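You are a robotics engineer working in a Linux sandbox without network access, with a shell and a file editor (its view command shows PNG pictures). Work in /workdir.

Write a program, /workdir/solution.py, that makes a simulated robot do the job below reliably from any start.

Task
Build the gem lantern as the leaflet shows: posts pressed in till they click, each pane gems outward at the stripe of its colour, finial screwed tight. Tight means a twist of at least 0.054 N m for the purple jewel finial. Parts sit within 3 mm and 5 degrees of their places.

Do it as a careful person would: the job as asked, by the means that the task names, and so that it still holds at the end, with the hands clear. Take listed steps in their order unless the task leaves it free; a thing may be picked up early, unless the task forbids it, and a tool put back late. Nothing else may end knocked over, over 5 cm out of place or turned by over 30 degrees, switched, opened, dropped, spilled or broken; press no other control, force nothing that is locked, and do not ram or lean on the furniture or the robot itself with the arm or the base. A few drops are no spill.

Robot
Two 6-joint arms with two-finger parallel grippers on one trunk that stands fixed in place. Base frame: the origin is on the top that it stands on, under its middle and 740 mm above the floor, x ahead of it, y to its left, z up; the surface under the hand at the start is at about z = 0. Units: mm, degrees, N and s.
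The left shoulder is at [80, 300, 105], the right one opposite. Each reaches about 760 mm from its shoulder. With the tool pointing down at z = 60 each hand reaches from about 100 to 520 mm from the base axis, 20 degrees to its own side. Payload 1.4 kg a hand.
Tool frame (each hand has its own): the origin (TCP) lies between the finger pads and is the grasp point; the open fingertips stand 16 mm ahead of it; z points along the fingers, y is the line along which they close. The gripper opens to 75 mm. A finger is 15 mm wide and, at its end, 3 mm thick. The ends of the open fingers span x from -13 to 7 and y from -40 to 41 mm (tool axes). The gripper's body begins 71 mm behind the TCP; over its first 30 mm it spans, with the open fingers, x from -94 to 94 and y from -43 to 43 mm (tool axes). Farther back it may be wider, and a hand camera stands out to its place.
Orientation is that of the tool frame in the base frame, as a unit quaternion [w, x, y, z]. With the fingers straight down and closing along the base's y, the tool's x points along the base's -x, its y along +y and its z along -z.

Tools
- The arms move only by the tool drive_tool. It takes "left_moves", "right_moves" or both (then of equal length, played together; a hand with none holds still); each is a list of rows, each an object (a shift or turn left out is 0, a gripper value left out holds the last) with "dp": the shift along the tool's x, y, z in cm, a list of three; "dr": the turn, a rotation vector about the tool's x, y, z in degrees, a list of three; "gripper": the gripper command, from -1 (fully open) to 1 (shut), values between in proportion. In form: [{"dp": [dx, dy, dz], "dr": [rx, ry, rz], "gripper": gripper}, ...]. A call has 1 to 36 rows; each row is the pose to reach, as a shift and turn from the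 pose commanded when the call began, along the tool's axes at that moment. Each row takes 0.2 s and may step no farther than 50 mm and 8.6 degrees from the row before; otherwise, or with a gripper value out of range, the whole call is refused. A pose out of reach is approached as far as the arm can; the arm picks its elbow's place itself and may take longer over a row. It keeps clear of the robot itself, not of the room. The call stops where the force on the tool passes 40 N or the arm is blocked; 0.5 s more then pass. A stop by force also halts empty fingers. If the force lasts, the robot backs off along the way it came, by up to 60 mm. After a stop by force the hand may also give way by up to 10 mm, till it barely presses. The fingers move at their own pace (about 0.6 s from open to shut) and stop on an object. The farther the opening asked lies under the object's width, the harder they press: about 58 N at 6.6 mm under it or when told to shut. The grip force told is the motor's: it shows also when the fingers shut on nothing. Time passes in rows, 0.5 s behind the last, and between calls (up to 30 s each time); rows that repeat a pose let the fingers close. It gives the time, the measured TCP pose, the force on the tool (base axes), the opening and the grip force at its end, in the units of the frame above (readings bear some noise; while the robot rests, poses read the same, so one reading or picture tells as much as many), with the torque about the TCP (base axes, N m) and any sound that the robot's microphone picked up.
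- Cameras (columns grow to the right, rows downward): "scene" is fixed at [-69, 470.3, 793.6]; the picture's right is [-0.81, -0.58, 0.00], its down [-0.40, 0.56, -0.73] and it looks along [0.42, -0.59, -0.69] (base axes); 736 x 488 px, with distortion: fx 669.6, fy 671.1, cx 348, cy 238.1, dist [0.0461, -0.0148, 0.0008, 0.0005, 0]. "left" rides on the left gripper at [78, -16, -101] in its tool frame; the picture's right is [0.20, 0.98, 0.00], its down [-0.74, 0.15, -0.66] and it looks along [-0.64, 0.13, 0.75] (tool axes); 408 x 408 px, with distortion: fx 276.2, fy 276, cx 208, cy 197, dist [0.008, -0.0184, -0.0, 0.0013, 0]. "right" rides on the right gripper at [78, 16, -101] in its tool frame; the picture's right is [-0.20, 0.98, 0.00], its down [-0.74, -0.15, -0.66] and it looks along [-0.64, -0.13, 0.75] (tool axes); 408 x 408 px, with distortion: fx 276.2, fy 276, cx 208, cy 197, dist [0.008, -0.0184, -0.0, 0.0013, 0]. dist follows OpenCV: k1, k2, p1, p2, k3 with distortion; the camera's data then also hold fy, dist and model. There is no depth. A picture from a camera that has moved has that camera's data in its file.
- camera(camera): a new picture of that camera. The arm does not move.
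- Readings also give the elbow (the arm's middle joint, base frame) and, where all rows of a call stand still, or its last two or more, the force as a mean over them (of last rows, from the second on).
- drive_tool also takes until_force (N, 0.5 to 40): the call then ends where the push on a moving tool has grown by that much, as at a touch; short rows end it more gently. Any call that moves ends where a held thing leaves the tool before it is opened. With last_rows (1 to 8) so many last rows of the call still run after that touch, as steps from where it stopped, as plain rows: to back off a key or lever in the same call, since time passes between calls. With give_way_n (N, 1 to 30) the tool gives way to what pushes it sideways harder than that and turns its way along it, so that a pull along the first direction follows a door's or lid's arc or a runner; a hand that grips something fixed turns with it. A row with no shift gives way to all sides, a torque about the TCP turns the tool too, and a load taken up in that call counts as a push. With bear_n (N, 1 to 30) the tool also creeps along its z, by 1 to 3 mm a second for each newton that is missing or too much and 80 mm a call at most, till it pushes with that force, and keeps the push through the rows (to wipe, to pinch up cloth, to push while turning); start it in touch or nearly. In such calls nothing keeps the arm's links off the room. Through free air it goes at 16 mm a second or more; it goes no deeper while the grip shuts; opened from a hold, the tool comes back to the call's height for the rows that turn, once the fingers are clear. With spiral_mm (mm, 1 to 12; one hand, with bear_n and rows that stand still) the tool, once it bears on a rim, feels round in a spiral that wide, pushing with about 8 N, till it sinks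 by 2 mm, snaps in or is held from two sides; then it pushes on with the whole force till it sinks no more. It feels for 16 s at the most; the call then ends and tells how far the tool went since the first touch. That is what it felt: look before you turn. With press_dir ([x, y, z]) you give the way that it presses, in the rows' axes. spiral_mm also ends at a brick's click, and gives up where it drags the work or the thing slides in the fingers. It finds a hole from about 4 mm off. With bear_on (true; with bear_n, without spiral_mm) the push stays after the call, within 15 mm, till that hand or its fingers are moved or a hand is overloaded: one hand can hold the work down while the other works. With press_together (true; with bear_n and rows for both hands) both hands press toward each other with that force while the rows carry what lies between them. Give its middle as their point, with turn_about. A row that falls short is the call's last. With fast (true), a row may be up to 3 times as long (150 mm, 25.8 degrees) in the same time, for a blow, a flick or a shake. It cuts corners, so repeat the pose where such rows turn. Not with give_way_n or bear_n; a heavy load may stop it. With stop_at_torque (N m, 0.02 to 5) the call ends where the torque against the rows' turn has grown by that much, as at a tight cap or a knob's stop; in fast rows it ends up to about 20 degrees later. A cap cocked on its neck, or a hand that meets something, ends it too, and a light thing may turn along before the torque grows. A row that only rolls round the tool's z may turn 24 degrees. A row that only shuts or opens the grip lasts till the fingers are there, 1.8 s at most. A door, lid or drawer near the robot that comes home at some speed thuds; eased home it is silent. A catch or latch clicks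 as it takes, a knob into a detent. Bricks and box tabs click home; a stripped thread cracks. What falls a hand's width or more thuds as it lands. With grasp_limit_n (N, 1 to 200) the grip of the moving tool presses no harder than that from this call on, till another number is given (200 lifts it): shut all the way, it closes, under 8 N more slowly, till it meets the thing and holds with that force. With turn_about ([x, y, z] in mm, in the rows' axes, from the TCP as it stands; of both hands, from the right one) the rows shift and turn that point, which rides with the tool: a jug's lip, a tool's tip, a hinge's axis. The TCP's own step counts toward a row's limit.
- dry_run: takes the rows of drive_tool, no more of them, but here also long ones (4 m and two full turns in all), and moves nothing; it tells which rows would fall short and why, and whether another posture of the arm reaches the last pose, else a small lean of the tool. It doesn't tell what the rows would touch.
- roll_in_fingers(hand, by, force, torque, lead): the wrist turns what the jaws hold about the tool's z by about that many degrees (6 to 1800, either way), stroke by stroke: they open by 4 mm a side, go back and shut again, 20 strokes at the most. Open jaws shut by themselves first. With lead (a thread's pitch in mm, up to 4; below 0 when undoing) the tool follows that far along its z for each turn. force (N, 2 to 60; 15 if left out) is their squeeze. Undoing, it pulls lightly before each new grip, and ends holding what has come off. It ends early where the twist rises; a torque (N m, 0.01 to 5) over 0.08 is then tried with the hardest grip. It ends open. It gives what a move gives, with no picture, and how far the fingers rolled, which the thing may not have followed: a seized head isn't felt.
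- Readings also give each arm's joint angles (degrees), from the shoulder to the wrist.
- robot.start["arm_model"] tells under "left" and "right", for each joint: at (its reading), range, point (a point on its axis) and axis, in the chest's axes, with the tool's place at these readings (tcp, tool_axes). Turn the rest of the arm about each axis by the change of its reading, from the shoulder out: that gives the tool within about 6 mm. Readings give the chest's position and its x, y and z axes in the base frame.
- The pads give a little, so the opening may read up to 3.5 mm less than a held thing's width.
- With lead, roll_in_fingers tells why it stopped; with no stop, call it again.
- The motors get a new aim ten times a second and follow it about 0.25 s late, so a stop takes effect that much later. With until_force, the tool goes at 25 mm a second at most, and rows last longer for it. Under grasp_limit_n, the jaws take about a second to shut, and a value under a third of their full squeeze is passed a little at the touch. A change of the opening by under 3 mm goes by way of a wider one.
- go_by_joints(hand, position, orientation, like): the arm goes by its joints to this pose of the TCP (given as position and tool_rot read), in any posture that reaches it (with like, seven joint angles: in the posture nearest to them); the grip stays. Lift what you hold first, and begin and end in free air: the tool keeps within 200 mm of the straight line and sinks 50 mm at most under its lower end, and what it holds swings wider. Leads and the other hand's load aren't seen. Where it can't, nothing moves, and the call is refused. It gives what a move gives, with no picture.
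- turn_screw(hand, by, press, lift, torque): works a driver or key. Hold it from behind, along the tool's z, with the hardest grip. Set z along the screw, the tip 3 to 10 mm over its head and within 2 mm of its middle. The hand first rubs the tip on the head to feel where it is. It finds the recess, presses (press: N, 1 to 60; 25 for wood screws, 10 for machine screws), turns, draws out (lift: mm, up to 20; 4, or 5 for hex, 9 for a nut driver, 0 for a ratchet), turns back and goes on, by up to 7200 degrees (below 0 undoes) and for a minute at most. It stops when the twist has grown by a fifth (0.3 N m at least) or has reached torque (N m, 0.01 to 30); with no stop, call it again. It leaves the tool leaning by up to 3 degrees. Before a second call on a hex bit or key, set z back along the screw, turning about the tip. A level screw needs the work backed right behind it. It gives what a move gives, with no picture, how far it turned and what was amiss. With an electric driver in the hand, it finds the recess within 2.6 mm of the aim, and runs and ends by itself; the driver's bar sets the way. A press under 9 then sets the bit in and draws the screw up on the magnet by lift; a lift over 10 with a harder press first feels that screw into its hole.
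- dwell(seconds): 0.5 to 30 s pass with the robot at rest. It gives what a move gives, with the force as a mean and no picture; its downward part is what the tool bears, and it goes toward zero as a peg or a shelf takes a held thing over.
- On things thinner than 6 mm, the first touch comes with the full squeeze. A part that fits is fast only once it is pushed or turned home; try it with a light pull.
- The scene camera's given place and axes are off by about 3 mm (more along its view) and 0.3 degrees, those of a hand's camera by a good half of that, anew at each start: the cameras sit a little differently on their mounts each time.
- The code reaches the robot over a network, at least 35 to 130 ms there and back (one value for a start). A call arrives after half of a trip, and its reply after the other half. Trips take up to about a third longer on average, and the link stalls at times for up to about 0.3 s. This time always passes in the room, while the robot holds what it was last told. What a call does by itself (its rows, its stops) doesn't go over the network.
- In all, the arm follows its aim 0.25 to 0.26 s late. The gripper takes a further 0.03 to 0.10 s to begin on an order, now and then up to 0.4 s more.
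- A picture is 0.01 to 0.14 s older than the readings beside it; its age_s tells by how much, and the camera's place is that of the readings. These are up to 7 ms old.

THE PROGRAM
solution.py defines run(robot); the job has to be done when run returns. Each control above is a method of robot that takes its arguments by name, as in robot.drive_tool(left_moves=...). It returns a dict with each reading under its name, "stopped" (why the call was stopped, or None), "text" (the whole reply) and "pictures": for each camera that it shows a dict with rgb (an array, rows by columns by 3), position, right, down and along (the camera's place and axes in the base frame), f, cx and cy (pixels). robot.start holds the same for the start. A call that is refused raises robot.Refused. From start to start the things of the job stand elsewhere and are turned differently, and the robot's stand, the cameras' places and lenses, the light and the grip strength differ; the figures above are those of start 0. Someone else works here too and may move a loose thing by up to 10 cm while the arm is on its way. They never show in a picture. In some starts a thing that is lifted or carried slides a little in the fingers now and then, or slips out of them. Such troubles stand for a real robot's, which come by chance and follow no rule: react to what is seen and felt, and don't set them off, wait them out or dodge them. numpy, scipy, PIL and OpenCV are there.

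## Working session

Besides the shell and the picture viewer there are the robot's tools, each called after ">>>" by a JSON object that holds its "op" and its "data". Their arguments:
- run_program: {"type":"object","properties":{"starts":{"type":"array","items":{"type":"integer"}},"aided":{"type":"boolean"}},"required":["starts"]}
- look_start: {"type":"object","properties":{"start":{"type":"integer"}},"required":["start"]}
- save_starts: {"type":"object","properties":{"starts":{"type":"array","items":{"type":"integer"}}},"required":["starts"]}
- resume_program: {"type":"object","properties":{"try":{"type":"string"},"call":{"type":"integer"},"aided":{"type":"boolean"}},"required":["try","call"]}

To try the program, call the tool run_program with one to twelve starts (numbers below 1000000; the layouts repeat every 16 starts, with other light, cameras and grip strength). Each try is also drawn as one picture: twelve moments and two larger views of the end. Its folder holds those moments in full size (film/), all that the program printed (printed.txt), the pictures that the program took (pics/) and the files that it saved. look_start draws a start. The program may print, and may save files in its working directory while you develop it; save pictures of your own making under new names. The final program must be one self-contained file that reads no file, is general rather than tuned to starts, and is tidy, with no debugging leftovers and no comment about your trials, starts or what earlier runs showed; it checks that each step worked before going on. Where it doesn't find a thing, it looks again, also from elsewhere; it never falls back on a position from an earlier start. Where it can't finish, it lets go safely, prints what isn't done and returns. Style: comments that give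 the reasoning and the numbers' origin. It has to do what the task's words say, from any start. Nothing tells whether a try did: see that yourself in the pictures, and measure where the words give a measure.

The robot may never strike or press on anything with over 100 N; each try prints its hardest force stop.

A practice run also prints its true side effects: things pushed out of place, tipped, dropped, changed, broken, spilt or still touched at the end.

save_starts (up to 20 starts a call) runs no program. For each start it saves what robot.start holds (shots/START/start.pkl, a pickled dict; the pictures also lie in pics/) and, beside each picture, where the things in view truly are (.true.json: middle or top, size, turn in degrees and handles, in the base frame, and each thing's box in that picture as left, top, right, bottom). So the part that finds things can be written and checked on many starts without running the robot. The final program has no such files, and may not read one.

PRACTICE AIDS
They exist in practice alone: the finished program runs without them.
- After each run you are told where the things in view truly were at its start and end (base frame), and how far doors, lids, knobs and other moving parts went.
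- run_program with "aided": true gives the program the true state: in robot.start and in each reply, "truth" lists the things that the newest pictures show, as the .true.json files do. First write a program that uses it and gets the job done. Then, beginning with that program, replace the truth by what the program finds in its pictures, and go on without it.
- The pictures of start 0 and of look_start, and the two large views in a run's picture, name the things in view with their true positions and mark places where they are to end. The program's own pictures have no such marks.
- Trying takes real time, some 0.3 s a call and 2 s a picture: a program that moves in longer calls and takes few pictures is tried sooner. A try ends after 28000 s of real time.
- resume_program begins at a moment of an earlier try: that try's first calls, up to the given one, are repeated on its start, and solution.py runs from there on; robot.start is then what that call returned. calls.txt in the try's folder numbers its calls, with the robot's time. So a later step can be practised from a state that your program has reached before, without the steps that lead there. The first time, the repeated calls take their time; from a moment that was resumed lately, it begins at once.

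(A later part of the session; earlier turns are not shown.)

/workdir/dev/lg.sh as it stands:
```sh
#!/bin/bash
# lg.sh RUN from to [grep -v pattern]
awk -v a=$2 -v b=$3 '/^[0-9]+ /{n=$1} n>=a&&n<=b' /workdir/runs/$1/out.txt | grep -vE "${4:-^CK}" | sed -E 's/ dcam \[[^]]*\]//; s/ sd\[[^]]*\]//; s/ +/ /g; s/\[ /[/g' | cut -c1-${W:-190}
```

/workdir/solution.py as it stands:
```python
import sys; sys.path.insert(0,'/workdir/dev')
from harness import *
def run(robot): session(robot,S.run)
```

```bash
cd /workdir && cat src/40_world.py; sed -n 125,168p src/20_shapes.py; sed -n 1,8p src/10_geom.py; sed -n 84,140p src/10_geom.py
```

```text
# ---------------------------------------------------------------- what is where

class Part:
    """A loose piece. Its pose is kept relative to the board, a hand, or the part it stands on."""

    def __init__(self, name, kind, shape):
        self.name, self.kind, self.shape = name, kind, shape
        self.anchor = None
        self.hand = None
        self.base = None
        self.built = False
        self.fast = False  # its catch or thread has taken, so it must not be lifted again
        self.hint = None  # while it is lost: the spot at which to look first
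        self.failed = []  # moves that got stuck


View = collections.namedtuple("View", "picture camera scene")


class World:
    """A Kalman filter over the errors of arms and cameras and over the places of the parts.

    The readings are some degrees off, mostly by constant joint offsets. Every picture that shows
    the board refines these errors; parts are then measured in the same picture.
    """

    # Standard deviations: mm and degrees for poses, degrees for joints. They cover what the robot's
    # description gives: hands 2 to 6 degrees off, and cameras about 3 mm and 0.3 degrees.
    PRIORS = {"foot": [25, 25, 8, 0.8, 0.8, 0.5], "offset": [0.5, 1, 1.5, 4, 2, 3],
              "sag": [0, 0.3, 0.5, 0.5, 0.6, 0], "play": [0.1, 0.04, 0.04, 0.08, 0.08, 0.08],
              "mount": [1.5, 1.5, 2.5, 0.25, 0.25, 0.25]}
    SCENE_PRIOR = [6, 6, 8, 0.5, 0.5, 0.5]

    def __init__(self, robot):
        self.robot = robot
        self.plinth = Part("plinth", "plinth", PLINTH)
        self.candle = Part("candle", "candle", CANDLE)
        self.posts = [Part(f"post {k + 1}", "post", POST) for k in range(4)]
        self.panes = {c: Part(c + " pane", "pane", pane_shape(c)) for c in STRIPE_YAW}
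        self.roof = Part("roof", "roof", ROOF)
        self.finial = Part("finial", "finial", FINIAL)
        self.leaflet = Part("leaflet", "leaflet", LEAFLET)
        self.stand = Part("stand", "stand", STAND)  # its frame is the robot's base frame
        self.kit = [self.plinth, self.candle, *self.posts, *self.panes.values(), self.roof, self.finial]
        self.parts = [*self.kit, self.leaflet, self.stand]
        names = ["scene", *itertools.product(HANDS, self.PRIORS), *self.parts]
        self.slot = {name: np.arange(6 * k, 6 * k + 6) for k, name in enumerate(names)}
        self.state = np.zeros(6 * len(names))
        self.spread = np.zeros((len(self.state),) * 2)
        self.told, self.joints, self.width, self.mount = {}, {}, {}, {}
        self.reply = None
        self.plinth_gone = False
        self.plinth_hidden = False  # from the scene camera, wherever the arms are
        self.fitness = 0.0  # of the last match: about 1 for a good one, 0 by chance
        self.hear(robot.start)
        # Until the board is seen, the robot is taken to be as near to the side wall as it can stand.
        self.put(self.stand, shift(-300, WALL_Y + 420, 0), np.zeros(6))
        self._reset("scene", self.SCENE_PRIOR)
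        for hand in HANDS:
            self.mount[hand] = inv(self.told[hand]) @ Picture(hand, robot.start["pictures"][hand]).told
            for name, sigma in self.PRIORS.items():
                self._reset((hand, name), sigma)
            # However far the hand is turned from its reading, its tip is only millimetres off.
            rates = self._rates(lambda state, hand=hand: self.tool(hand, state),
                                self._arm_slots(hand), at(self.told[hand]))[:3]
            gain = self.spread @ rates.T
            self.spread -= gain @ np.linalg.solve(rates @ gain + 9.0**2 * np.eye(3), gain.T)

    def hear(self, reply):
        """Takes in the readings of a reply."""
        self.reply = reply
        for hand in HANDS:
            w, x, y, z = reply[hand + "_tool_rot"]
            self.told[hand] = shift(reply[hand + "_position"])
            self.told[hand][:3, :3] = Rotation.from_quat([x, y, z, w]).as_matrix()
            # Joint readings are rounded to 0.1 degrees (0.7 mm at the hand); poses are finer.
            rounded, fine = np.delete(reply[hand + "_joint angles"], 2), inverse(hand, self.told[hand])
            self.joints[hand] = fine if np.abs(fine - rounded).max() < 2 else rounded
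            self.width[hand] = reply[hand + "_width"]

    def _reset(self, name, sigma):
        slot = self.slot[name]
        self.state[slot] = self.spread[slot, :] = self.spread[:, slot] = 0
        self.loosen(name, sigma)

    def belief(self):
        """A copy of the estimates, to return to after trying a guess."""
        return self.state.copy(), self.spread.copy(), self.stand.anchor, self.plinth.anchor

    def return_to(self, belief):
        self.state, self.spread = belief[0].copy(), belief[1].copy()
        self.stand.anchor, self.plinth.anchor = belief[2:]

    def loosen(self, name, sigma):
        """Admits that something may have changed by about this much."""
        self.spread[self.slot[name], self.slot[name]] += np.square(sigma)

    def moved(self, hand, strained=False):
        """Joint play is new after each move; links also bend while the hand presses."""
        self._reset((hand, "play"), np.array(self.PRIORS["play"]) * (4 if strained else 1))
        self.loosen((hand, "offset"), [0.01] * 6)

    def _arm_slots(self, hand):
        return np.hstack([self.slot[hand, name] for name in self.PRIORS])

    def _joint_error(self, hand, joints, state):
        offset, sag, play = (state[self.slot[hand, name]] for name in ("offset", "sag", "play"))
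        lean = np.zeros(np.shape(joints))
        lean[..., 1:4] = np.cumsum(joints[..., 1:4], -1)
        lean[..., 4] = joints[..., 4] - 90
        return offset + play + sag * np.sin(np.radians(lean))

    def _foot(self, hand, state):
        own = nudge(state[self.slot[hand, "foot"]])
        return self.pose(self.stand, state) @ pivot(ARM_FOOT * [1, SIDE[hand], 0], own)

    def links(self, hand, joints=None, state=None):
        """True link frames at these joint readings."""
        state = self.state if state is None else state
        joints = self.joints[hand] if joints is None else np.asarray(joints, float)
        foot = self._foot(hand, state)
        return [foot @ frame
                for frame in link_frames(hand, joints + self._joint_error(hand, joints, state))]

    def tool(self, hand, state=None):
        return self.links(hand, None, state)[-1]

    def joints_for(self, hand, tool):
        """The joint readings at which the tool truly stands at a pose (or a stack of them)."""
        true = inverse(hand, inv(self._foot(hand, self.state)) @ tool)
        first = true - self._joint_error(hand, true, self.state)
        return true - self._joint_error(hand, first, self.state)

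    def camera(self, picture, state=None):
        state = self.state if state is None else state
        if picture.camera == "scene":
            return self.pose(self.stand, state) @ picture.told @ nudge(state[self.slot["scene"]])
        hand = picture.camera
        return self.tool(hand, state) @ self.mount[hand] @ nudge(state[self.slot[hand, "mount"]])

    def pose(self, part, state=None):
        """A part's pose in the board's frame; None stands for the board."""
        if part is None:
            return np.eye(4)
        state = self.state if state is None else state
        own = nudge(state[self.slot[part]])
        if part.hand:
            return self.tool(part.hand, state) @ own @ part.anchor
        return self.pose(part.base, state) @ pivot(at(part.anchor), own) @ part.anchor

    def place(self, spot):
        """The pose of a part that rests at a spot."""
        return self.pose(spot.base) @ spot.pose

    def grasp(self, part):
        """The tool's pose in the frame of the part that it holds."""
        return inv(self.pose(part)) @ self.tool(part.hand)

    def put(self, part, pose, sigma, base=None):
        """Believes a part to rest at a pose; sigma is along and about the axes of its base."""
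        part.anchor, part.hand, part.base = inv(self.pose(base)) @ pose, None, base
        self._reset(part, sigma)

    def attach(self, part, hand, grasp, sigma):
        """Believes a part to be held; sigma is along and about the tool's axes."""
        part.anchor, part.hand, part.base = inv(grasp), hand, None
        self._reset(part, sigma)

    def forget(self, part):
        """Gives up the belief about a part and about whatever stands on it."""
        part.anchor = part.hand = part.base = None
        for other in self.parts:
            if other.base is part:
                self.forget(other)

    def known(self):
        return [part for part in self.parts if part.anchor is not None]

    def _rates(self, pose_at, slots, centre):
        """How a pose moves (mm at the centre, degrees) for each unit of the state."""
        rates = np.zeros((6, len(self.state)))
        back = inv(pose_at(self.state))
        for index in slots:
            if self.spread[index, index] > 0:
                state = self.state.copy()
                state[index] += 0.01
                change = pose_at(state) @ back
                rates[:3, index] = (carry(change, centre) - centre) / 0.01
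                rates[3:, index] = np.degrees(change[[2, 0, 1], [1, 2, 0]]) / 0.01
        return rates

    def scene(self, camera):
        """Shapes and poses of the board, the known parts, and the robot as it may hide them."""
        scene = [(BOARD, np.eye(4))] + [(part.shape, self.pose(part)) for part in self.known()]
        for hand in HANDS:
            frames = self.links(hand)
            scene += [(FINGER_MASK[side], frames[-1] @ shift(0, side * self.width[hand] / 2, 0))
                      for side in (-1, 1)] + [(PALM_MASK, frames[-1])]
            scene += list(zip(LINK_MASKS[:2] if hand == camera else LINK_MASKS, frames))
            if hand != camera:
                scene.append((WRIST_MASK, frames[-1]))
        return scene

    def measure(self, picture, part=None, least=0.55):
        """Matches a part (or the board) to a picture.

        Returns the share of its expected edges that were found, or None if too few are in view.
        The estimate changes only where that share is at least `least`: grain and shadows alone
        supply up to about half of the edges.
        """
        body = 0 if part is None else 1 + self.known().index(part)
        slots = [self.slot[self.stand],
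                 self.slot["scene"] if picture.camera == "scene" else self._arm_slots(picture.camera)]
        link = part
        while link:
            slots += [self.slot[link]] + ([self._arm_slots(link.hand)] if link.hand else [])
            link = link.base
        prior = self.state.copy()
        for step in range(4):
            camera = self.camera(picture)
            edges = Edges(picture, camera, self.scene(picture.camera), body)
            if edges.count < 12:
                self.state, self.fitness = prior, 0.0
                return None

            def seen(state, camera=camera):
                return camera @ inv(self.camera(picture, state)) @ self.pose(part, state)

            rates = self._rates(seen, np.unique(np.hstack(slots)), edges.centre)
            spread = rates @ self.spread @ rates.T
            mean = rates @ (prior - self.state)
            move = edges.best_move(mean, spread, wide=step == 0)
            information, pull = edges.evidence(move, 0.6)
            gain = self.spread @ rates.T @ np.linalg.inv(np.eye(6) + information @ spread)
            self.state = prior + gain @ (pull - information @ mean)
            if np.abs(edges.rate @ move).max() < 1.0:
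                break
        share = edges.share(move)
        self.fitness = edges.merit(move, mean, spread) / edges.vote.sum()
        if share >= least:
            self.spread = self.spread - gain @ information @ rates @ self.spread
            self.spread = (self.spread + self.spread.T) / 2
        else:
            self.state = prior
        return share

    def track(self, picture, part):
        """Like measure, for a resting part that may have been nudged, slightly or else by more."""
        before = self.belief()
        share = self.measure(picture, part)
        best, place = self.belief(), carry(self.pose(part), part.shape.middle)
        pushed = np.array([10, 10, 0, 0, 0, 5] if part is self.plinth else [6, 6, 1.5, 2, 2, 8])
        for sigma in (np.minimum(pushed, 1.2), pushed):
            if share is None or share > 0.9:
                break
            self.return_to(before)
            self.loosen(part, sigma)
            moved = self.measure(picture, part) or 0
            # A match farther off may be a neighbour that looks the same: posts stand 50 mm apart.
            near = norm(carry(self.pose(part), part.shape.middle) - place) < 22
            if near and moved >= max(share + 0.1, 0.65):
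                share, best = moved, self.belief()
        self.return_to(best)
        return share

    def track_load(self, picture, part):
        """Like measure, for a held part that may have slid in the fingers.

        Its long edges fit anywhere along a slide, so each length is tried by itself. One picture
        hardly tells a slide from a sideways shift; downward and outward is by far the likelier.
        """
        way = unit((UP - self.tool(part.hand)[2, :3]) * [1, 0, 1])
        guesses = [(0, [0.2, 0.1, 0.2, 0.1, 0.3, 0.1], 0), (0, [4, 0.2, 6, 0.4, 5, 0.5], 0.25)]
        guesses += [(slide, [slide / 8, 0.1, 1.2, 0.1, 1.5, 0.1], 0.04 if slide > 0 else 0.12)
                    for slide in (-3, 3, 6, 9, 12)]
        before, outcomes = self.belief(), []
        for slide, sigma, handicap in guesses:
            self.return_to(before)
            self.state[self.slot[part][:3]] += slide * way
            self.loosen(part, sigma)
            self.measure(picture, part)
            outcomes.append((self.fitness - handicap, self.belief()))
        self.return_to(max(outcomes, key=lambda outcome: outcome[0])[1])

    def snap(self, camera):
        """A new picture."""
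        picture = Picture(camera, self.robot.camera(camera=camera)["pictures"][camera])
        if camera == "scene":
            self.loosen("scene", [0.2, 0.2, 0.2, 0.01, 0.01, 0.01])
        return picture

    def look(self, camera):
        """A new picture, with the camera's place corrected by the plinth and the board in it."""
        picture = self.snap(camera)
        share = None if camera == "scene" and self.plinth_hidden else self.track(picture, self.plinth)
        if share is not None:
            self.plinth_gone = share < 0.45
        self.measure(picture)
        if self.roof.built:
            self.track(picture, self.roof)
        return picture

    def view(self, picture):
        """A picture with its camera's pose and what it should show, to be used later on."""
        return View(picture, self.camera(picture), self.scene(picture.camera))


PLINTH = plinth_shape()
POST = post_shape()
CANDLE = Shape([lathe(24, [(19, 0), (19, 36)], "white"),
                lathe(12, [(2, 37), (4, 42), (4, 46), (0.8, 57)], "brass")])
# The roof's underside is a tray whose chamfered rim leads it onto the posts from 3 mm off.
TRAY_DEPTH, KNOB_TOP, STUD, THREAD, THREAD_PITCH = 8.0, 54.0, 8.0, 6.0, 1.0
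ROOF = Shape([lathe(4, [(60, 0), (60, 11.1), (16, 34)], "black"),
              lathe(4, [(14, 34), (14, KNOB_TOP)], "black"),
              lathe(8, [(3, KNOB_TOP), (3, KNOB_TOP + STUD - 1), (2, KNOB_TOP + STUD)], "steel")])
FINIAL = Shape([lathe(8, [(8.5, 9), (12, 14), (12, 24.3), (5.3, 32)], "purple"),
                lathe(16, [(8.5, 0), (8.5, 9)], "brass")])
# An A3 card that leans back by 27 degrees; origin at the middle of its lower edge.
LEAFLET = Shape([block((0, 3), (-211, 211), (-2, 297), "white", about(1, 27.0))])


def finger_corners(side):
    """A finger with its pad at y = 0: a wedge that widens and thickens toward the hand."""
    sections = ((16, -7, 3), (-14, -32, 7), (-52, -66, 23), (-71, -94, 23))
    return np.array([(x, side * y, z) for z, back, thick in sections
                     for x in (back, 7) for y in (0, thick)], float)


def padded(corners, margin):
    return Solid([corner + margin * step for corner in np.asarray(corners, float)
                  for step in np.vstack([np.eye(3), -np.eye(3)])], "robot")


def box_corners(x, y, z):
    return np.array(list(itertools.product(x, y, z)), float)


# What the robot hides in a picture, with a margin for how well its place is known.
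FINGER_MASK = {side: Shape([padded(finger_corners(side)[:12], 3)]) for side in (-1, 1)}
PALM_MASK = Shape([padded(box_corners((-94, 7), (-62, 62), (-100, -55)), 4)])
WRIST_MASK = Shape([padded(box_corners((-80, -10), (-35, 35), (-200, -100)), 10),
                    padded(box_corners((-15, 105), (-30, 30), (-130, -92)), 10)])
LINK_MASKS = [Shape([padded(box_corners((-50, 50), (-45, 45), z), 15)])
              for z in ((-105, 30), (-20, UPPER_ARM + 20), (-30, FOREARM + 20), (-30, 100))]
# In the base frame: the pole between the arms with its foot, and the plates under the arms.
STAND = Shape([lathe(8, [(60, 0), (60, 75)], "robot"),
               block((-25, 30), (-22, 22), (0, 500), "robot", about(1, -16.0)),
               *(block((15, 105), (190 * side, 410 * side), (0, 8), "robot") for side in (-1, 1))])


# ---------------------------------------------------------------- frames and arm kinematics
# A pose is a 4x4 matrix; lengths are in mm, angles in degrees.

UP = np.array([0.0, 0.0, 1.0])
HANDS = ("right", "left")
SIDE = {"left": 1, "right": -1}
OTHER = {"left": "right", "right": "left"}



# Link lengths, as they follow from the points and axes in robot.start["arm_model"].
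ARM_FOOT = np.array([60.0, 300.0, 105.0])
SHOULDER_OUT, UPPER_ARM, FOREARM, FOREARM_BEND, WRIST_LINK = 20.0, 264.0, 252.24, 13.76, 74.0
WRIST_TO_TCP = np.array([44.0, 0.0, 166.5])
# The elbow stays 14 degrees short of straight, where forces reckoned from the motors grow without bound.
JOINT_RANGE = np.array([[-148, 173], [-88, 118], [28, 175], [-88, 88], [2, 178], [-118, 118]], float)


def link_frames(hand, joints):
    """Frames at the foot, shoulder, elbow, the wrist's three joints and the TCP."""
    q = np.moveaxis(np.asarray(joints, float), -1, 0)
    mirror = -SIDE[hand]
    steps = [shift(ARM_FOOT * [1, SIDE[hand], 1]) @ about(2, mirror * q[0]),
             shift(SHOULDER_OUT, 0, 0) @ about(1, q[1]),
             shift(0, 0, UPPER_ARM) @ about(1, q[2] - FOREARM_BEND),
             shift(0, 0, FOREARM) @ about(1, q[3] + FOREARM_BEND),
             shift(0, 0, WRIST_LINK) @ about(0, mirror * (q[4] - 90)),
             about(2, mirror * q[5]),
             shift(WRIST_TO_TCP)]
    return list(itertools.accumulate(steps, np.matmul))


def forward(hand, joints):
    return link_frames(hand, joints)[-1]


def inverse(hand, tool):
    """Joint angles (elbow up) for a tool pose or a stack of them; NaN beyond the arm's length."""
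    mirror = -SIDE[hand]
    wrist = at(tool) - tool[..., :3, :3] @ WRIST_TO_TCP - ARM_FOOT * [1, SIDE[hand], 1]
    heading = np.degrees(np.arctan2(wrist[..., 1], wrist[..., 0]))
    local = yawed(-heading) @ tool
    swing = np.degrees(np.arcsin(np.clip(-local[..., 1, 2], -1, 1)))
    roll = np.degrees(np.arctan2(local[..., 1, 0], local[..., 1, 1]))
    pitch = np.arctan2(local[..., 0, 2], local[..., 2, 2]) % (2 * np.pi)
    out = norm(wrist[..., :2]) - SHOULDER_OUT - WRIST_LINK * np.sin(pitch)
    rise = wrist[..., 2] - WRIST_LINK * np.cos(pitch)
    with np.errstate(invalid="ignore"):
        bend = np.arccos((out**2 + rise**2 - UPPER_ARM**2 - FOREARM**2) / (2 * UPPER_ARM * FOREARM))
    shoulder = np.degrees(np.arctan2(out, rise)
                          - np.arctan2(FOREARM * np.sin(bend), UPPER_ARM + FOREARM * np.cos(bend)))
    elbow = np.degrees(bend) + FOREARM_BEND
    return np.stack([mirror * heading, shoulder, elbow, np.degrees(pitch) - shoulder - elbow,
                     90 + mirror * swing, mirror * roll], -1)


def joint_room(joints):
    """Degrees left to the nearest joint end; negative where the pose can't be reached.

    Those of a stretching elbow count a quarter, as they add little to the reach.
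    """
    room = np.minimum((joints - JOINT_RANGE[:, 0]) * [1, 1, 0.25, 1, 1, 1], JOINT_RANGE[:, 1] - joints)
    return np.nan_to_num(room.min(-1), nan=-99.0)
```

```bash
cd /workdir && sed -n 1,68p src/60_arm.py; sed -n 105,235p src/60_arm.py; sed -n 1,158p src/80_plan.py; dev/use.sh
```

```text
# ---------------------------------------------------------------- moving an arm

class Stuck(Exception):
    """A step could not be done."""


class Lost(Exception):
    """A part is not where it was believed to be."""

    def __init__(self, part):
        super().__init__(f"lost the {part.name}")
        self.part = part


# N m per degree, from pressing a fingertip on the plinth: a stiff shoulder and a soft wrist.
JOINT_STIFFNESS = np.radians([400, 400, 400, 10, 10, 10])
MM_PER_DEGREE = np.array([7, 7, 6, 4, 3, 2.5])  # roughly how far each joint moves the hand
CALL_ROWS, ROW_MM, ROW_DEGREES = 36, 32.0, 7.5  # drive_tool allows 36 rows of 50 mm and 8.6 degrees


def eased(count):
    """Fractions of the way for `count` rows that start and end slowly."""
    return (1 - np.cos(np.linspace(0, np.pi, count + 1)[1:])) / 2


def joint_path(corners):
    """Joint angles through some corners, about 9 mm of the hand's way apart, and that way."""
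    corners = np.array(corners)
    run = np.r_[0, np.cumsum(norm(np.diff(corners, axis=0) * MM_PER_DEGREE) + 1e-6)]
    along = np.linspace(0, run[-1], int(run[-1] / 9) + 3)
    return np.stack([np.interp(along, run, column) for column in corners.T], 1), along


def raised(joints, by):
    """A posture with the hand higher up, by about 5 mm for each unit, within the joints' ranges."""
    return np.clip(joints - by * np.array([0, 0.8, 0.1, 0.3, 0, 0]), *(JOINT_RANGE + [3, -3]).T)


def detours(start, goal):
    """Corners of random ways, for a hand that is hemmed in from above as well."""
    chance = np.random.default_rng(0)
    for _ in range(150):
        corners = [start, (start + goal) / 2, goal] + chance.normal(0, [12, 5, 8, 8, 3, 3], (3, 6))
        yield raised(corners, chance.uniform(0, [[8], [30], [8]]))


class Arm:
    """Moves one hand to true poses, by way of the errors that the world has learned."""

    def __init__(self, world, hand):
        self.world, self.hand = world, hand
        self.aim = world.told[hand]  # the commanded pose, from which rows count
        self.heard = ""

    def pose(self):
        return self.world.tool(self.hand)

    def width(self):
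        return self.world.width[self.hand]

    def load(self):
        return next((part for part in self.world.parts if part.hand == self.hand), None)

    def force(self):
        reply = self.world.reply
        force = reply.get(self.hand + "_mean force", reply[self.hand + "_contact_force"])
        return self.world.pose(self.world.stand)[:3, :3] @ force

        self.drive([self.aim] * rows, width, touching, **options)

    def set_down(self):
        """Lowers the held part straight down until it touches something."""
        part = self.load()
        height = carry(self.world.pose(part), part.shape.corners)[:, 2].min()
        self.drive(self.rows_to(shift(-height * UP) @ self.aim, 5), touching=True, until_force=8)

    def aim_for(self, pose, force=(0, 0, 0), point=None):
        """The command that puts the tool at a true pose while it exerts a force at a point."""
        joints = self.world.joints_for(self.hand, pose)
        if joint_room(joints) < -1:
            raise Stuck(f"the {self.hand} hand can't reach {at(pose).round()}")
        frames = self.world.links(self.hand, joints)
        point = at(pose) if point is None else point
        mirror = -SIDE[self.hand]
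        axes = ((2, mirror), (1, 1), (1, 1), (1, 1), (0, mirror), (2, mirror))
        effort = [sign * frame[:3, axis] @ np.cross(point - at(frame), force) / 1000
                  for frame, (axis, sign) in zip(frames, axes)]
        return forward(self.hand, joints + effort / JOINT_STIFFNESS)

    def reachable(self, pose):
        """The pose, tipped outward about the fingertips as far as it takes to get that high."""
        tip = carry(pose, [0, 0, 2 * PAD])
        axis = unit(np.cross(tip - at(self.world.links(self.hand)[0]), UP))
        for angle in range(0, 40, 2):
            tipped = pivot(tip, turn(axis * angle)) @ pose
            if joint_room(self.world.joints_for(self.hand, tipped)) > 0.5:
                return tipped
        return pose

    def rows_to(self, goal, step, start=None):
        """Commands along a straight line, about `step` mm a row at the most."""
        start = self.aim if start is None else start
        way, spin = at(goal) - at(start), rotvec(goal @ inv(start))
        count = int(max(norm(way) / step, norm(spin) / ROW_DEGREES) * np.pi / 2) + 1
        return [shift(way * t) @ pivot(at(start), turn(spin * t)) @ start for t in eased(count)]

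    def line(self, pose, step=18.0, width=None, touching=False, **options):
        """Moves straight to a pose and rests there for two rows, for a steady picture and force."""
        rows = self.rows_to(self.aim_for(pose), step)
        return self.drive(rows + rows[-1:] * 2, width, touching, **options)

    def settle(self, pose, point=(0, 0, 0), within=0.35):
        """Repeats a move in free air until friction leaves a point of the tool close enough."""
        for _ in range(4):
            self.line(pose)
            if norm(carry(self.pose(), point) - carry(pose, point)) < within:
                break

    def low_ways(self, start, goal):
        """Corners of ways that only lift the hand over a stretch, the lowest first."""
        stations = np.linspace(0, 1, 5)
        poses = self.world.links(self.hand, start + np.outer(stations, goal - start))[-1]
        ways = []
        for lift in (15, 30, 50, 75, 105, 140):
            corners = self.world.joints_for(
                self.hand, np.array([self.reachable(shift(UP * lift) @ pose) for pose in poses]))
            for first, last in itertools.combinations_with_replacement(range(5), 2):
                if joint_room(corners[[first, last]]).min() > 0:
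                    ways.append((lift * (1 + stations[last] - stations[first]), corners[[first, last]]))
        return [corners for _, corners in sorted(ways, key=lambda way: way[0])]

    def ways(self, start, goal):
        """Corners of ever higher ways. A load goes low and level, where a fall does least harm."""
        yield []
        if self.load():
            yield from self.low_ways(start, goal)
        for by in (5, 10, 16, 24, 34):
            yield [raised((start + goal) / 2, by)]
            yield [raised(start, by), raised(goal, by)]
        for by in (0, 12):
            yield [raised(start, by), np.r_[start[0], TUCKED[1:]], np.r_[goal[0], TUCKED[1:]],
                   raised(goal, by)]
        yield [TUCKED]

    def route(self, goal, width):
        """The first way through joint space that keeps well clear, else the best free one, else None."""
        start = self.world.joints[self.hand]
        obstacles = Obstacles(self.world, self.hand)
        part = self.load()
        outline = outline_balls(part.shape) if part else None

        def gaps(path):
            gap = obstacles.hand_gaps(path, width)
            if part:
                poses = self.world.links(self.hand, path)[-1] @ inv(self.world.grasp(part))
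                gap = np.c_[gap, obstacles.gaps(poses, outline)]
            return gap

        first, last = gaps(np.array([start, goal]))
        best = -np.inf, None
        last_resort = itertools.takewhile(lambda _: best[1] is None, detours(start, goal))
        for vias in itertools.chain(self.ways(start, goal), last_resort) if last.min() > 0 else []:
            path, along = joint_path([start, *vias, goal])
            gap = gaps(path)
            # 20 mm from each thing, unless the way has to begin or end nearer to that one.
            wanted = np.minimum(np.add.outer(along / 12, first), np.add.outer(along[::-1] / 12, last))
            spare = (gap - np.minimum(wanted - 2, 20)).min()
            if spare > best[0] and (gap >= np.minimum(np.minimum(first, last) - 4, 3)).all():
                best = spare, path
            if spare >= 0:
                break
        return best[1]

    def travel(self, goal, width=None):
        """Goes through free air to a true pose or to joint angles."""
        if np.ndim(goal) == 2:
            goal = inverse(self.hand, self.aim_for(goal))
        path = self.route(goal, max(self.width(), width or 0))
        if path is None:
            raise Stuck(f"the {self.hand} hand finds no clear way")
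        self.follow(path, width)

    def follow(self, path, width=None):
        """Plays a way through joint space as rows that speed up and slow down gently."""
        poses = forward(self.hand, path)
        steps = inv(poses[:-1]) @ poses[1:]
        rows = np.r_[0, np.cumsum(np.max([norm(at(steps)) / ROW_MM, norm(rotvec(steps)) / ROW_DEGREES,
                                          np.abs(np.diff(path, axis=0)).max(1) / 10], 0) + 1e-6)]
        speeds = np.r_[0.3, 0.65, np.ones(max(int(rows[-1]) - 1, 0)), 0.7, 0.4, 0.15]
        marks = np.cumsum(speeds) / speeds.sum() * rows[-1]
        aims = list(forward(self.hand, np.stack([np.interp(marks, rows, c) for c in path.T], 1)))
        self.drive(aims + aims[-1:] * 2, width)

    def park(self, heading=ASIDE):
        joints = parked(self.world, self.hand, heading)
        if np.abs(self.world.joints[self.hand] - joints).max() > 3:
            self.travel(joints)


# ---------------------------------------------------------------- choosing hands and grasps

class Grip:
    """How a kind of part is held.

    `points` are places for the pads (forward, up; the best first), `yaws` suit its faces, `opening`
    is what the fingers come and go with, and `squeeze` is in N. Where the kit keeps the part upright
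    in a rack or holder, it stands `sunk` that deep.
    """

    def __init__(self, points, yaws, pitch, width, opening, squeeze, sunk=0):
        self.yaws, self.width, self.opening = np.array(yaws), width, opening
        self.squeeze, self.sunk = squeeze, sunk
        pitches = np.arange(-pitch, pitch + 1, 5)
        variants = np.vstack([hold([ahead, 0, up], 0, pitches) for ahead, up in points])
        self.grasps = yawed(self.yaws)[:, None] @ variants


ROUND, SQUARE = range(0, 360, 15), range(0, 360, 90)
JEWEL = 20.0  # height of the finial's widest part
GRIPS = {"candle": Grip([(0, 23)], ROUND, 120, 38, 54, 30),
         "post": Grip(itertools.product((0, -5, 5), (85, 55, 25)), SQUARE, 120, 18, 34, 200, TENON),
         "pane": Grip(itertools.product((0, -12, 12, -23), (64, 54, 44, 74, 84)), (-90, 90), 60, 3.5, 16,
                      200, HOLDER_TOP - BOARD_TOP),
         "roof": Grip([(0, 46)], SQUARE, 60, 28, 46, 200),
         "finial": Grip([(0, JEWEL), (-3, JEWEL), (3, JEWEL)], ROUND, 150, 25, 42, 20)}
# A place for a part: its pose relative to a base part, how far it goes down into something there,
# and by how many degrees the hand must be able to turn it clockwise.
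Spot = collections.namedtuple("Spot", "base pose depth twist", defaults=(0, 0))
Move = collections.namedtuple("Move", "cost hand grasp spot")
REGRASP = 3.0  # the cost of setting a part down and taking it anew


def spot_of(world, part):
    """The spot at which a part rests now."""
    pose = world.pose(part)
    depth = POST_HEIGHT if part.kind == "pane" and part.base else GRIPS[part.kind].sunk
    return Spot(part.base, inv(world.pose(part.base)) @ pose, depth if tilt_of(pose) < 30 else 0)


def lift_from(spot):
    """How far a part has to rise to be free; over the posts the arm has little height to spare."""
    return float(np.clip(spot.depth + 12, 28, POST_HEIGHT + 8))


def lifted(pose, height, lean=0.0):
    """A part's pose some way above its rest.

    An upright hand can't reach as high as a pane has to go. The 5 mm funnels let the pane lean as
    it enters; below them it may use only half of the grooves' 1.4 mm of play, or it would jam.
    """
    limit = np.degrees(np.arctan2(0.7, POST_HEIGHT - 5 - height)) * np.clip(height / 60, 0, 1)
    return shift(UP * height) @ pose @ about(1, np.clip(lean, -limit, limit))


def best_lean(world, hand, pose, lift, grasps):
    """For each grasp, the lean that serves best on the way up, and the joints' room with it."""
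    leans = np.array([0, -3, 3, -6, 6, -9, 9] if lift > 60 else [0])
    heights = (0, 76, 82, 88, lift) if lift > 60 else (0, lift)
    room = np.array([np.min([joint_room(world.joints_for(hand, lifted(pose, height, lean) @ grasps))
                             for height in heights], 0) for lean in leans])
    best = (np.minimum(room, 5).T - np.abs(leans) / 10).argmax(-1)
    return leans[best], np.choose(best, room)


def grasp_costs(world, part, spot):
    """How awkward each hand, yaw and variant is for a part at a spot; infinite where impossible."""
    grip = GRIPS[part.kind]
    pose, lift = world.place(spot), lift_from(spot)
    grasps = grip.grasps.reshape(-1, 4, 4)
    tools = pose @ grasps
    pads = carry(grasps, [[0, 0, PAD]])[:, 0]
    # The pads close about level, the tool points downward, and the part stays clear of the palm.
    sound = ((np.abs(tools[:, 2, 1]) < 0.4) & (tools[:, 2, 2] < -0.3)
             & (carry(inv(grasps), part.shape.corners)[..., 2].min(1) > -56))
    costs = np.full((len(HANDS), len(tools)), np.inf)
    for cost, hand in zip(costs, HANDS):
        lean, room = best_lean(world, hand, pose, lift, grasps)
        usable = np.flatnonzero(sound & (room > 1))
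        if len(usable):
            obstacles = Obstacles(world, hand, [part], other_parked=True)
            joints = [world.joints_for(hand, shift(UP * z) @ tools[usable]) for z in (0, min(lift, 35))]
            gap = np.min([obstacles.hand_gaps(rows, grip.opening) for rows in joints], (0, 2))
            awkward = (((180 - tilt_of(tools[usable])) / 45)**2 + 3 * np.abs(tools[usable, 2, 1])
                       + (lean[usable] / 10)**2 + np.maximum(60 - joints[0][:, 2], 0) / 60
                       + 2 / room[usable] + 2 / np.maximum(gap, 1) + norm(pads[usable] - pads[0]) / 100)
            cost[usable] = np.where(gap > 1.5, awkward, np.inf)
        for move in part.failed:
            if move.hand == hand:
                cost += 0.5 + 1.5 * (norm(rotvec(inv(move.grasp) @ grasps)) < 12)
    costs = costs.reshape(len(HANDS), len(grip.yaws), -1)
    steps = int(spot.twist * len(grip.yaws) / 360)
    return np.max([np.roll(costs, step, axis=1) for step in range(steps + 1)], 0)


def best_move(part, here, there, spot):
    """The best one grasp for both ends of a move, given the costs at each of them."""
    grip = GRIPS[part.kind]
    total = here[:, :, None] + there[:, None]
    if part.kind == "pane":  # all other parts look the same from each of their yaws
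        total[:, ~np.eye(len(grip.yaws), dtype=bool)] = np.inf
    hand, first, second, variant = np.unravel_index(total.argmin(), total.shape)
    return Move(total.min(), HANDS[hand], grip.grasps[first, variant],
                spot._replace(pose=spot.pose @ yawed(grip.yaws[second] - grip.yaws[first])))


def slot(world, colour):
    """A pane's place between two posts, gems outward."""
    return Spot(world.plinth, yawed(STRIPE_YAW[colour]) @ shift(SOCKET, 0, 0), POST_HEIGHT)


def stops_for(world, part):
    """Spots where a part can be set down, to be taken anew by another hand or grasp."""
    others = [other for other in world.known() if other is not part]
    if part.kind == "pane":
        spots = [slot(world, colour) for colour in STRIPE_YAW if all(post.built for post in world.posts)]
        spots += [Spot(None, shift(at(holder)), GRIPS["pane"].sunk) for holder in HOLDERS]
        return [spot._replace(pose=spot.pose @ yawed(facing)) for spot in spots for facing in (0, 180)
                if all(norm(at(world.pose(other)) - at(world.place(spot))) > 20
                       for other in others)]
    taken = np.vstack([BOARD.point[BOARD.solid > 0],
                       *(carry(world.pose(other), other.shape.point) for other in others)])
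    places = np.stack(grid(np.arange(-200, 130, 20), np.arange(-360, 361, 20), [0]), 1)
    size = {"roof": 90, "post": 56}.get(part.kind, 35)
    room = np.array([norm((taken - place)[:, :2]).min() for place in places]) - size
    room[(np.abs(over_board(places)) < size) | (norm(places - at(world.pose(world.plinth))) < 100)] = -999
    attitudes = [] if part.kind == "post" else [np.eye(4)]
    # So close to the table a hand can tip a part by only 60 degrees; let go at 120, it lies down.
    tilt = tilt_of(world.pose(part))
    attitudes += [yawed(yaw) @ about(1, lying) @ shift(-part.shape.bulk)
                  for lying, least in ((90, 45), (120, 150)) if tilt > least for yaw in range(0, 360, 60)]
    spots = []
    # About 330 mm ahead of the robot, a hand can take most attitudes.
    for handy in carry(world.pose(world.stand), [[330, y, 0] for y in (0, -200, 200)]):
        merit = np.minimum(room, 60) - norm(places - handy) / 5 - 999 * (room < 8)
        best = merit.argmax()
        spots += [Spot(None, resting(part.shape, shift(places[best]) @ attitude))
                  for attitude in attitudes if room[best] >= 8]
        room[norm(places - places[best]) < 60] = -999
    return spots


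def plan(world, part, goal):
    """The cheapest chain of moves that takes a part to a goal; empty if there is none."""
    spots = [goal, spot_of(world, part), *stops_for(world, part)]

    @functools.cache
    def costs_at(k):
        return grasp_costs(world, part, spots[k])

    order = itertools.count()
    queue = [(0.0, next(order), 1, [])]
    done = set()
    while queue:
        total, _, here, moves = heapq.heappop(queue)
        if here == 0:
            return moves
        if here in done:
```

>>> {"op": "run_program", "data": {"starts": [1022], "aided": true}}

```text
start 1022: the program ran to its end; ended at 1026 s after 538 calls; force stops 0; side effects: none; picture: runs/049_start1022/film.png
truly, at the start (base frame, mm): battery candle middle [89.0, -108.0, 29.0], turned 103.0 degrees; blue gem pane middle [403.0, 205.0, 58.0], turned -90.0 degrees; yellow gem pane middle [403.0, 85.0, 58.0], turned -90.0 degrees; green gem pane middle [403.0, -295.0, 58.0], turned -90.0 degrees; red gem pane middle [403.0, -415.0, 58.0], turned -90.0 degrees; black lantern roof middle [196.0, -378.0, 38.0], turned 91.0 degrees; grooved corner post middle [260.0, 210.0, 70.0], turned -90.0 degrees; grooved corner post middle [260.0, 160.0, 70.0], turned -90.0 degrees; grooved corner post middle [260.0, 110.0, 70.0], turned -90.0 degrees; grooved corner post middle [260.0, 60.0, 70.0], turned -90.0 degrees; purple jewel finial middle [369.0, -458.0, 25.0], turned 124.0 degrees; white washing basket middle [415.0, 440.0, 30.0], turned -90.0 degrees; pink t-shirt middle [314.0, 435.0, 36.0], its own corners (two of the hem, then the upper outer ends) [[307.0, 499.0, 5.0], [294.0, 467.0, 6.0], [333.0, 357.0, 5.0], [282.0, 513.0, 6.0]], the middle of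 its top edge [346.0, 494.0, 37.0], 20% lying open; yellow t-shirt middle [558.0, 435.0, 36.0], its own corners (two of the hem, then the upper outer ends) [[551.0, 499.0, 5.0], [538.0, 467.0, 6.0], [577.0, 357.0, 5.0], [526.0, 513.0, 6.0]], the middle of its top edge [590.0, 494.0, 37.0], 20% lying open; black lantern plinth middle [310.0, -105.0, 21.0], turned -90.0 degrees; lantern project board middle [345.0, -105.0, 16.0], turned -90.0 degrees
truly, at the end (base frame, mm): blue gem pane middle [356.0, -106.0, 82.0], turned 90.0 degrees; yellow gem pane middle [310.0, -59.0, 82.0], turned 180.0 degrees; green gem pane middle [309.0, -151.0, 82.0], turned 0.0 degrees; red gem pane middle [264.0, -105.0, 82.0], turned -91.0 degrees; black lantern roof middle [310.0, -105.0, 156.0], turned -1.0 degrees; grooved corner post middle [265.0, -60.0, 77.0], turned 180.0 degrees; grooved corner post middle [355.0, -60.0, 77.0], turned -90.0 degrees; grooved corner post middle [265.0, -150.0, 77.0], turned 180.0 degrees; grooved corner post middle [355.0, -150.0, 77.0], turned 180.0 degrees; purple jewel finial middle [310.0, -105.0, 195.0], turned 157.0 degrees; pink t-shirt middle [314.0, 435.0, 36.0], its own corners (two of the hem, then the upper outer ends) [[307.0, 499.0, 5.0], [294.0, 467.0, 6.0], [333.0, 357.0, 5.0], [282.0, 513.0, 6.0]], the middle of its top edge [346.0, 494.0, 37.0], 20% lying open; white washing basket middle [415.0, 440.0, 30.0], turned -90.0 degrees; black lantern plinth middle [310.0, -105.0, 21.0], turned -90.0 degrees
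536 The finial bears a twist of 0.13 N m
538 Done: the lantern is built
calls 538 real 1128 cpu 85
```

```bash
cd /workdir && cp tmp/solution_045.py solution.py; W=150 dev/lg.sh 049_start1022 28 200 '^CK|  board |  plinth |park|look_at>follow' | awk '{print} /PLAN post 1/{exit}' | head -110
```

```text
29 PIC right check_loose_parts>find>examine>close_ups>look_at>look
 fits roof [-112.5 -272.6 24.6] [(119.1, 0.94, 7), (116.6, 0.92, 7), (115.0, 0.94, 7)]
 fits roof [-119.4 -288. 25. ] [(117.9, 0.93, 7), (114.3, 0.94, 7), (91.4, 0.93, 7)]
31 PIC right check_loose_parts>find>examine>close_ups>look_at>look
EXAMINED roof True [-110.6 -272.7 7.7] r[-6.5 0.2 90.5] [-110.9 -273.2 8.1] r[-6.1 0.3 1.1]
33 PIC scene check_loose_parts>find>sightings>sweep
 fits candle [-218.3 -42. 25. ] [(2.9, 0.52, 90), (0.7, 0.51, 88), (0.6, 0.54, 92)]
 fits candle [237.7 -159. 25. ] [(-1.9, 0.46, 88), (-2.1, 0.53, 136), (-2.8, 0.32, 89)]
 fits candle [168.7 -102. 25. ] [(0.0, 0, 130), (-0.3, 0.55, 132), (-2.0, 0.4, 90)]
 fits candle [-65.3 -549. 25. ] [(-4.7, 0.29, 131), (-4.7, 0.27, 90), (-5.7, 0.27, 91)]
 fits candle [300.7 -549. 25. ] [(-5.2, 0.31, 130), (-5.9, 0.34, 89), (-6.4, 0.22, 89)]
 fits candle [-155.3 -159. 25. ] [(-6.1, 0.26, 132), (-7.5, 0.18, 91), (-7.8, 0.1, 131)]
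36 PIC scene check_loose_parts>find>sightings>sweep
 fits candle [-221.3 0. 25. ] [(22.9, 0.95, 1), (14.2, 0.82, 89), (13.2, 0.78, 135)]
 fits candle [-59.3 -546. 25. ] [(-2.9, 0.37, 86), (-3.0, 0.39, 130), (-4.3, 0.17, 127)]
 fits candle [-302.3 204. 25. ] [(-11.2, 0.22, 131), (-11.3, 0.21, 90), (-11.3, 0.17, 91)]
 fits candle [237.7 -159. 25. ] [(0.2, 0.44, 135), (-1.6, 0.46, 88), (-1.8, 0.51, 128)]
 fits candle [306.7 -528. 25. ] [(0.0, 0, 95), (-3.2, 0.42, 86), (-4.9, 0.29, 134)]
 fits candle [-200.3 -123. 25. ] [(-6.9, 0.0, 90), (-7.0, 0.0, 90), (-7.4, 0.11, 133)]
39 PIC right check_loose_parts>find>examine>close_ups>look_at>look
 fits candle [-220.2 -4.5 17.6] [(34.4, 0.87, 1), (11.8, 0.6, 131), (8.5, 0.64, 89)]
41 PIC right check_loose_parts>find>examine>close_ups>look_at>look
EXAMINED candle True [-220.4 -4.5 -0.4] r[0.6 0. 5.3] [-221. -3. 0.1] r[-0.2 0.3 4.5]
43 PIC scene check_loose_parts>find>sightings>sweep
 fits finial [63.7 -360. 25. ] [(32.0, 0.96, 2), (25.6, 0.88, 2), (20.7, 0.9, 74)]
45 PIC right check_loose_parts>find>examine>close_ups>look_at>look
 fits finial [60.4 -353.8 29.5] [(47.4, 0.92, 1), (46.7, 0.93, 1), (26.2, 0.69, 89)]
47 PIC right check_loose_parts>find>examine>close_ups>look_at>look
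EXAMINED finial True [59.7 -354.1 9. ] r[1.8 0.7 -5.6] [58.2 -353.1 11.1] r[2.4 0.3 11.1]
PLAN candle [('right', 0.6, 0)]
48 R pick>travel>follow 23 t109 [92.5 -118.7 84.3] F [-0.4 -0.1 0.3] tz -0.02 w 54.1 g0 
49 PIC right pick>sight>look
 candle 0.77 [-221.3 -3.1 1.2] r[0.8 -0.3 5.1] 
 candle 0.77 [-221.4 -3.1 1.4] r[0.8 -0.3 5.2] 
 candle 0.77 [-221.4 -3.1 1.5] r[0.8 -0.3 5.3] 
50 R pick>line 3 t110 [93.9 -118.4 86.2] F [-0.7 -0.8 -0.6] tz -0.01 w 54.1 g0 
51 R pick>line 11 until_force=12 t114 [93.8 -117.7 33.9] F [0. 0.4 0.5] tz 0.06 w 54.1 g0 
52 PIC right pick>sight>look
 candle 0.77 [-221.3 -3.1 1.3] r[0.8 -0.2 5.3] 
 candle 0.77 [-221.5 -2.7 1.4] r[0.8 -0.1 5.5] 
 candle 0.77 [-221.7 -1.9 1.5] r[0.8 -0.2 6.6] 
53 R pick>settle>line 3 t115 [92.9 -117.4 33.7] F [-0.3 -0.7 0.1] tz 0.01 w 54.1 g0 
54 R pick>grip 6 grasp_limit_n=30 t118 [93.4 -116.9 34.2] F [-0.2 -0.1 0.1] tz 0.00 w 36.8 g26 
55 R lift>bring 10 t120 [93.8 -117. 61.4] F [0.2 -0.2 -1.1] tz 0.04 w 36.8 g26 
 TRUE battery candle [-220. -2. 56.] 103.0 0
56 R hover>travel>follow 25 t126 [311.9 -114.4 77.9] F [-1. -0.3 -0.3] tz -0.01 w 36.8 g26 
 TRUE battery candle [0. -1. 77.] -113.0 0
57 PIC right hover>watch>look
 candle 0.58 [-0.2 -0.2 49.1] r[0.1 -0. 149.8] own [-0.1 -0.2 0. 0.1 0.1 0. ]
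 candle 0.54 [-0.5 -0.5 49.1] r[0.3 -0. 149.7] own [0. 0. 0. 0. 0. 0.]
 candle 0.58 [0.2 -0.9 50.9] r[0.4 -0.2 149.7] own [0.7 -0.1 -2.3 0. -0.2 0. ]
 candle 0.58 [-0.3 -0.1 48.7] r[0.1 0.1 149.6] own [-0.2 -0.3 1.5 0. 0.2 0.1]
 candle 0.57 [-0.4 0.1 48.1] r[-0.1 0.3 149.6] own [-0.5 -0.3 3.2 -0. 0.5 0.1]
 candle 0.48 [-0.5 -0.6 40.1] r[0.3 -0. 149.7] own [-0. 0. 9. 0. 0. 0.]
 candle 0.46 [-0.5 -0.6 37.1] r[0.3 -0. 149.7] own [-0. 0. 12. 0. 0. 0.]
58 PIC scene hover>look
59 R enter>approach>line 5 t128 [312.5 -114.3 69.1] F [0.4 0.3 0.2] tz -0.02 w 36.8 g26 
 TRUE battery candle [0. -1. 69.] -113.0 0
60 PIC right enter>approach>watch>look
 candle 0.64 [0.5 -0.4 40.6] r[0.2 -0.1 149.8] own [0.1 -0.2 -0.2 0.2 -0. -0. ]
 candle 0.64 [0.5 -0.5 40.8] r[0.3 -0.2 149.8] own [0.2 -0.1 -0.7 0.2 -0.1 -0. ]
 candle 0.65 [0.5 -0.5 40.8] r[0.3 -0.2 149.8] own [0.2 -0.2 -0.7 0.1 -0.1 -0. ]
 candle 0.64 [0.5 -0.5 40.6] r[0.2 -0.1 149.8] own [0.1 -0.2 -0.3 0.2 -0. -0. ]
 candle 0.46 [0.4 -0.3 34. ] r[0.2 -0. 149.7] own [-0.1 -0.2 6. 0.1 0.1 0. ]
 candle 0.25 [0.4 -0.3 31. ] r[0.2 -0. 149.7] own [-0.1 -0.2 9. 0.1 0.1 0. ]
 candle 0.24 [0.4 -0.3 28. ] r[0.2 -0. 149.7] own [-0.1 -0.2 12. 0.1 0.1 0. ]
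61 R enter>approach>align>settle>line 3 t130 [313. -113.5 64.7] F [-0.3 -0.2 -0.5] tz 0.01 w 36.8 g26 
 TRUE battery candle [1. -1. 64.] -112.0 0
62 R enter>approach>align>settle>line 3 t131 [311.6 -114.6 64. ] F [2.1 1.6 -0.2] tz -0.01 w 36.8 g26 
63 R enter>approach>align>settle>line 3 t132 [311.8 -113.4 63.8] F [-1. -1.2 -0.9] tz 0.05 w 36.8 g26 
64 R enter>approach>align>settle>line 3 t133 [312.6 -114.2 64.4] F [0.2 0.7 -0.5] tz -0.04 w 36.8 g26 
65 R enter>lower>line 6 t135 [311.7 -113.6 59.2] F [0. -0.2 0.1] tz -0.03 w 36.8 g26 
 TRUE battery candle [0. -1. 59.] -113.0 0
 strain at 4.5: 1.4 slack 0.0 [0.4 -0.2 5.8]
66 R enter>lower>line 4 t136 [312. -113.9 55.6] F [-0.1 -0.2 0.3] tz -0.02 w 36.8 g26 
 TRUE battery candle [0. -1. 55.] -113.0 0
 strain at 1.0: 1.3 slack 0.0 [-0. -0. 2.2]
67 R land>lower>line 3 t137 [312. -113.8 55.7] F [-0.7 -0.6 -0.5] tz -0.01 w 36.8 g26 
 strain at 2.0: 0.1 slack 0.0 [0. -0.1 2.3]
68 R land>lower>line 4 t139 [311.8 -113.5 54.8] F [-0.1 0. 0.4] tz 0.00 w 36.8 g26 
 strain at 0.0: 1.5 slack 0.0 [0.4 -0.3 1.4]
69 R land>lower>line 4 t140 [311.7 -113.7 53.8] F [0.6 1.3 5.9] tz -0.01 w 36.8 g26 
 strain at -2.0: 4.3 slack 0.0 [0.3 -0. 0.4]
70 R release>grip 3 t141 [311.4 -114.2 52.8] F [-0.1 0.2 1.5] tz 0.01 w 53.7 g0 
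71 R release>line 11 t144 [312.8 -114.3 105.1] F [0.4 0.1 -0.8] tz 0.00 w 53.7 g0 
72 PIC right release>sight>look
 candle 0.84 [0.4 -0.7 25.5] r[0.1 0.2 150. ] 
 candle 0.84 [0.4 -0.8 25.5] r[0.1 0.3 150.1] 
 candle 0.84 [0.5 -0.9 25.6] r[0.1 0.4 150.3] 
SEATED candle True 0.24 [0.2 -0.5 0.5] r[0.1 0.2 150. ]
SEATED candle True 0.24 [0.2 -0.5 0.5] r[0.1 0.2 150. ]
73 PIC scene check_loose_parts>check_plinth>look
 roof 0.95 [-110.9 -273.1 8.1] r[-6.6 0.2 1. ] 
 finial 0.88 [58.2 -351.9 10.3] r[1.3 1.2 10. ] 
 finial 0.90 [58.5 -352.1 10.1] r[1.3 1. 10.1] 
 finial 0.96 [58.1 -351.9 10.4] r[3.1 0.4 4.8] 
PLAN post 1 [('right', 0.8, 15)]
```

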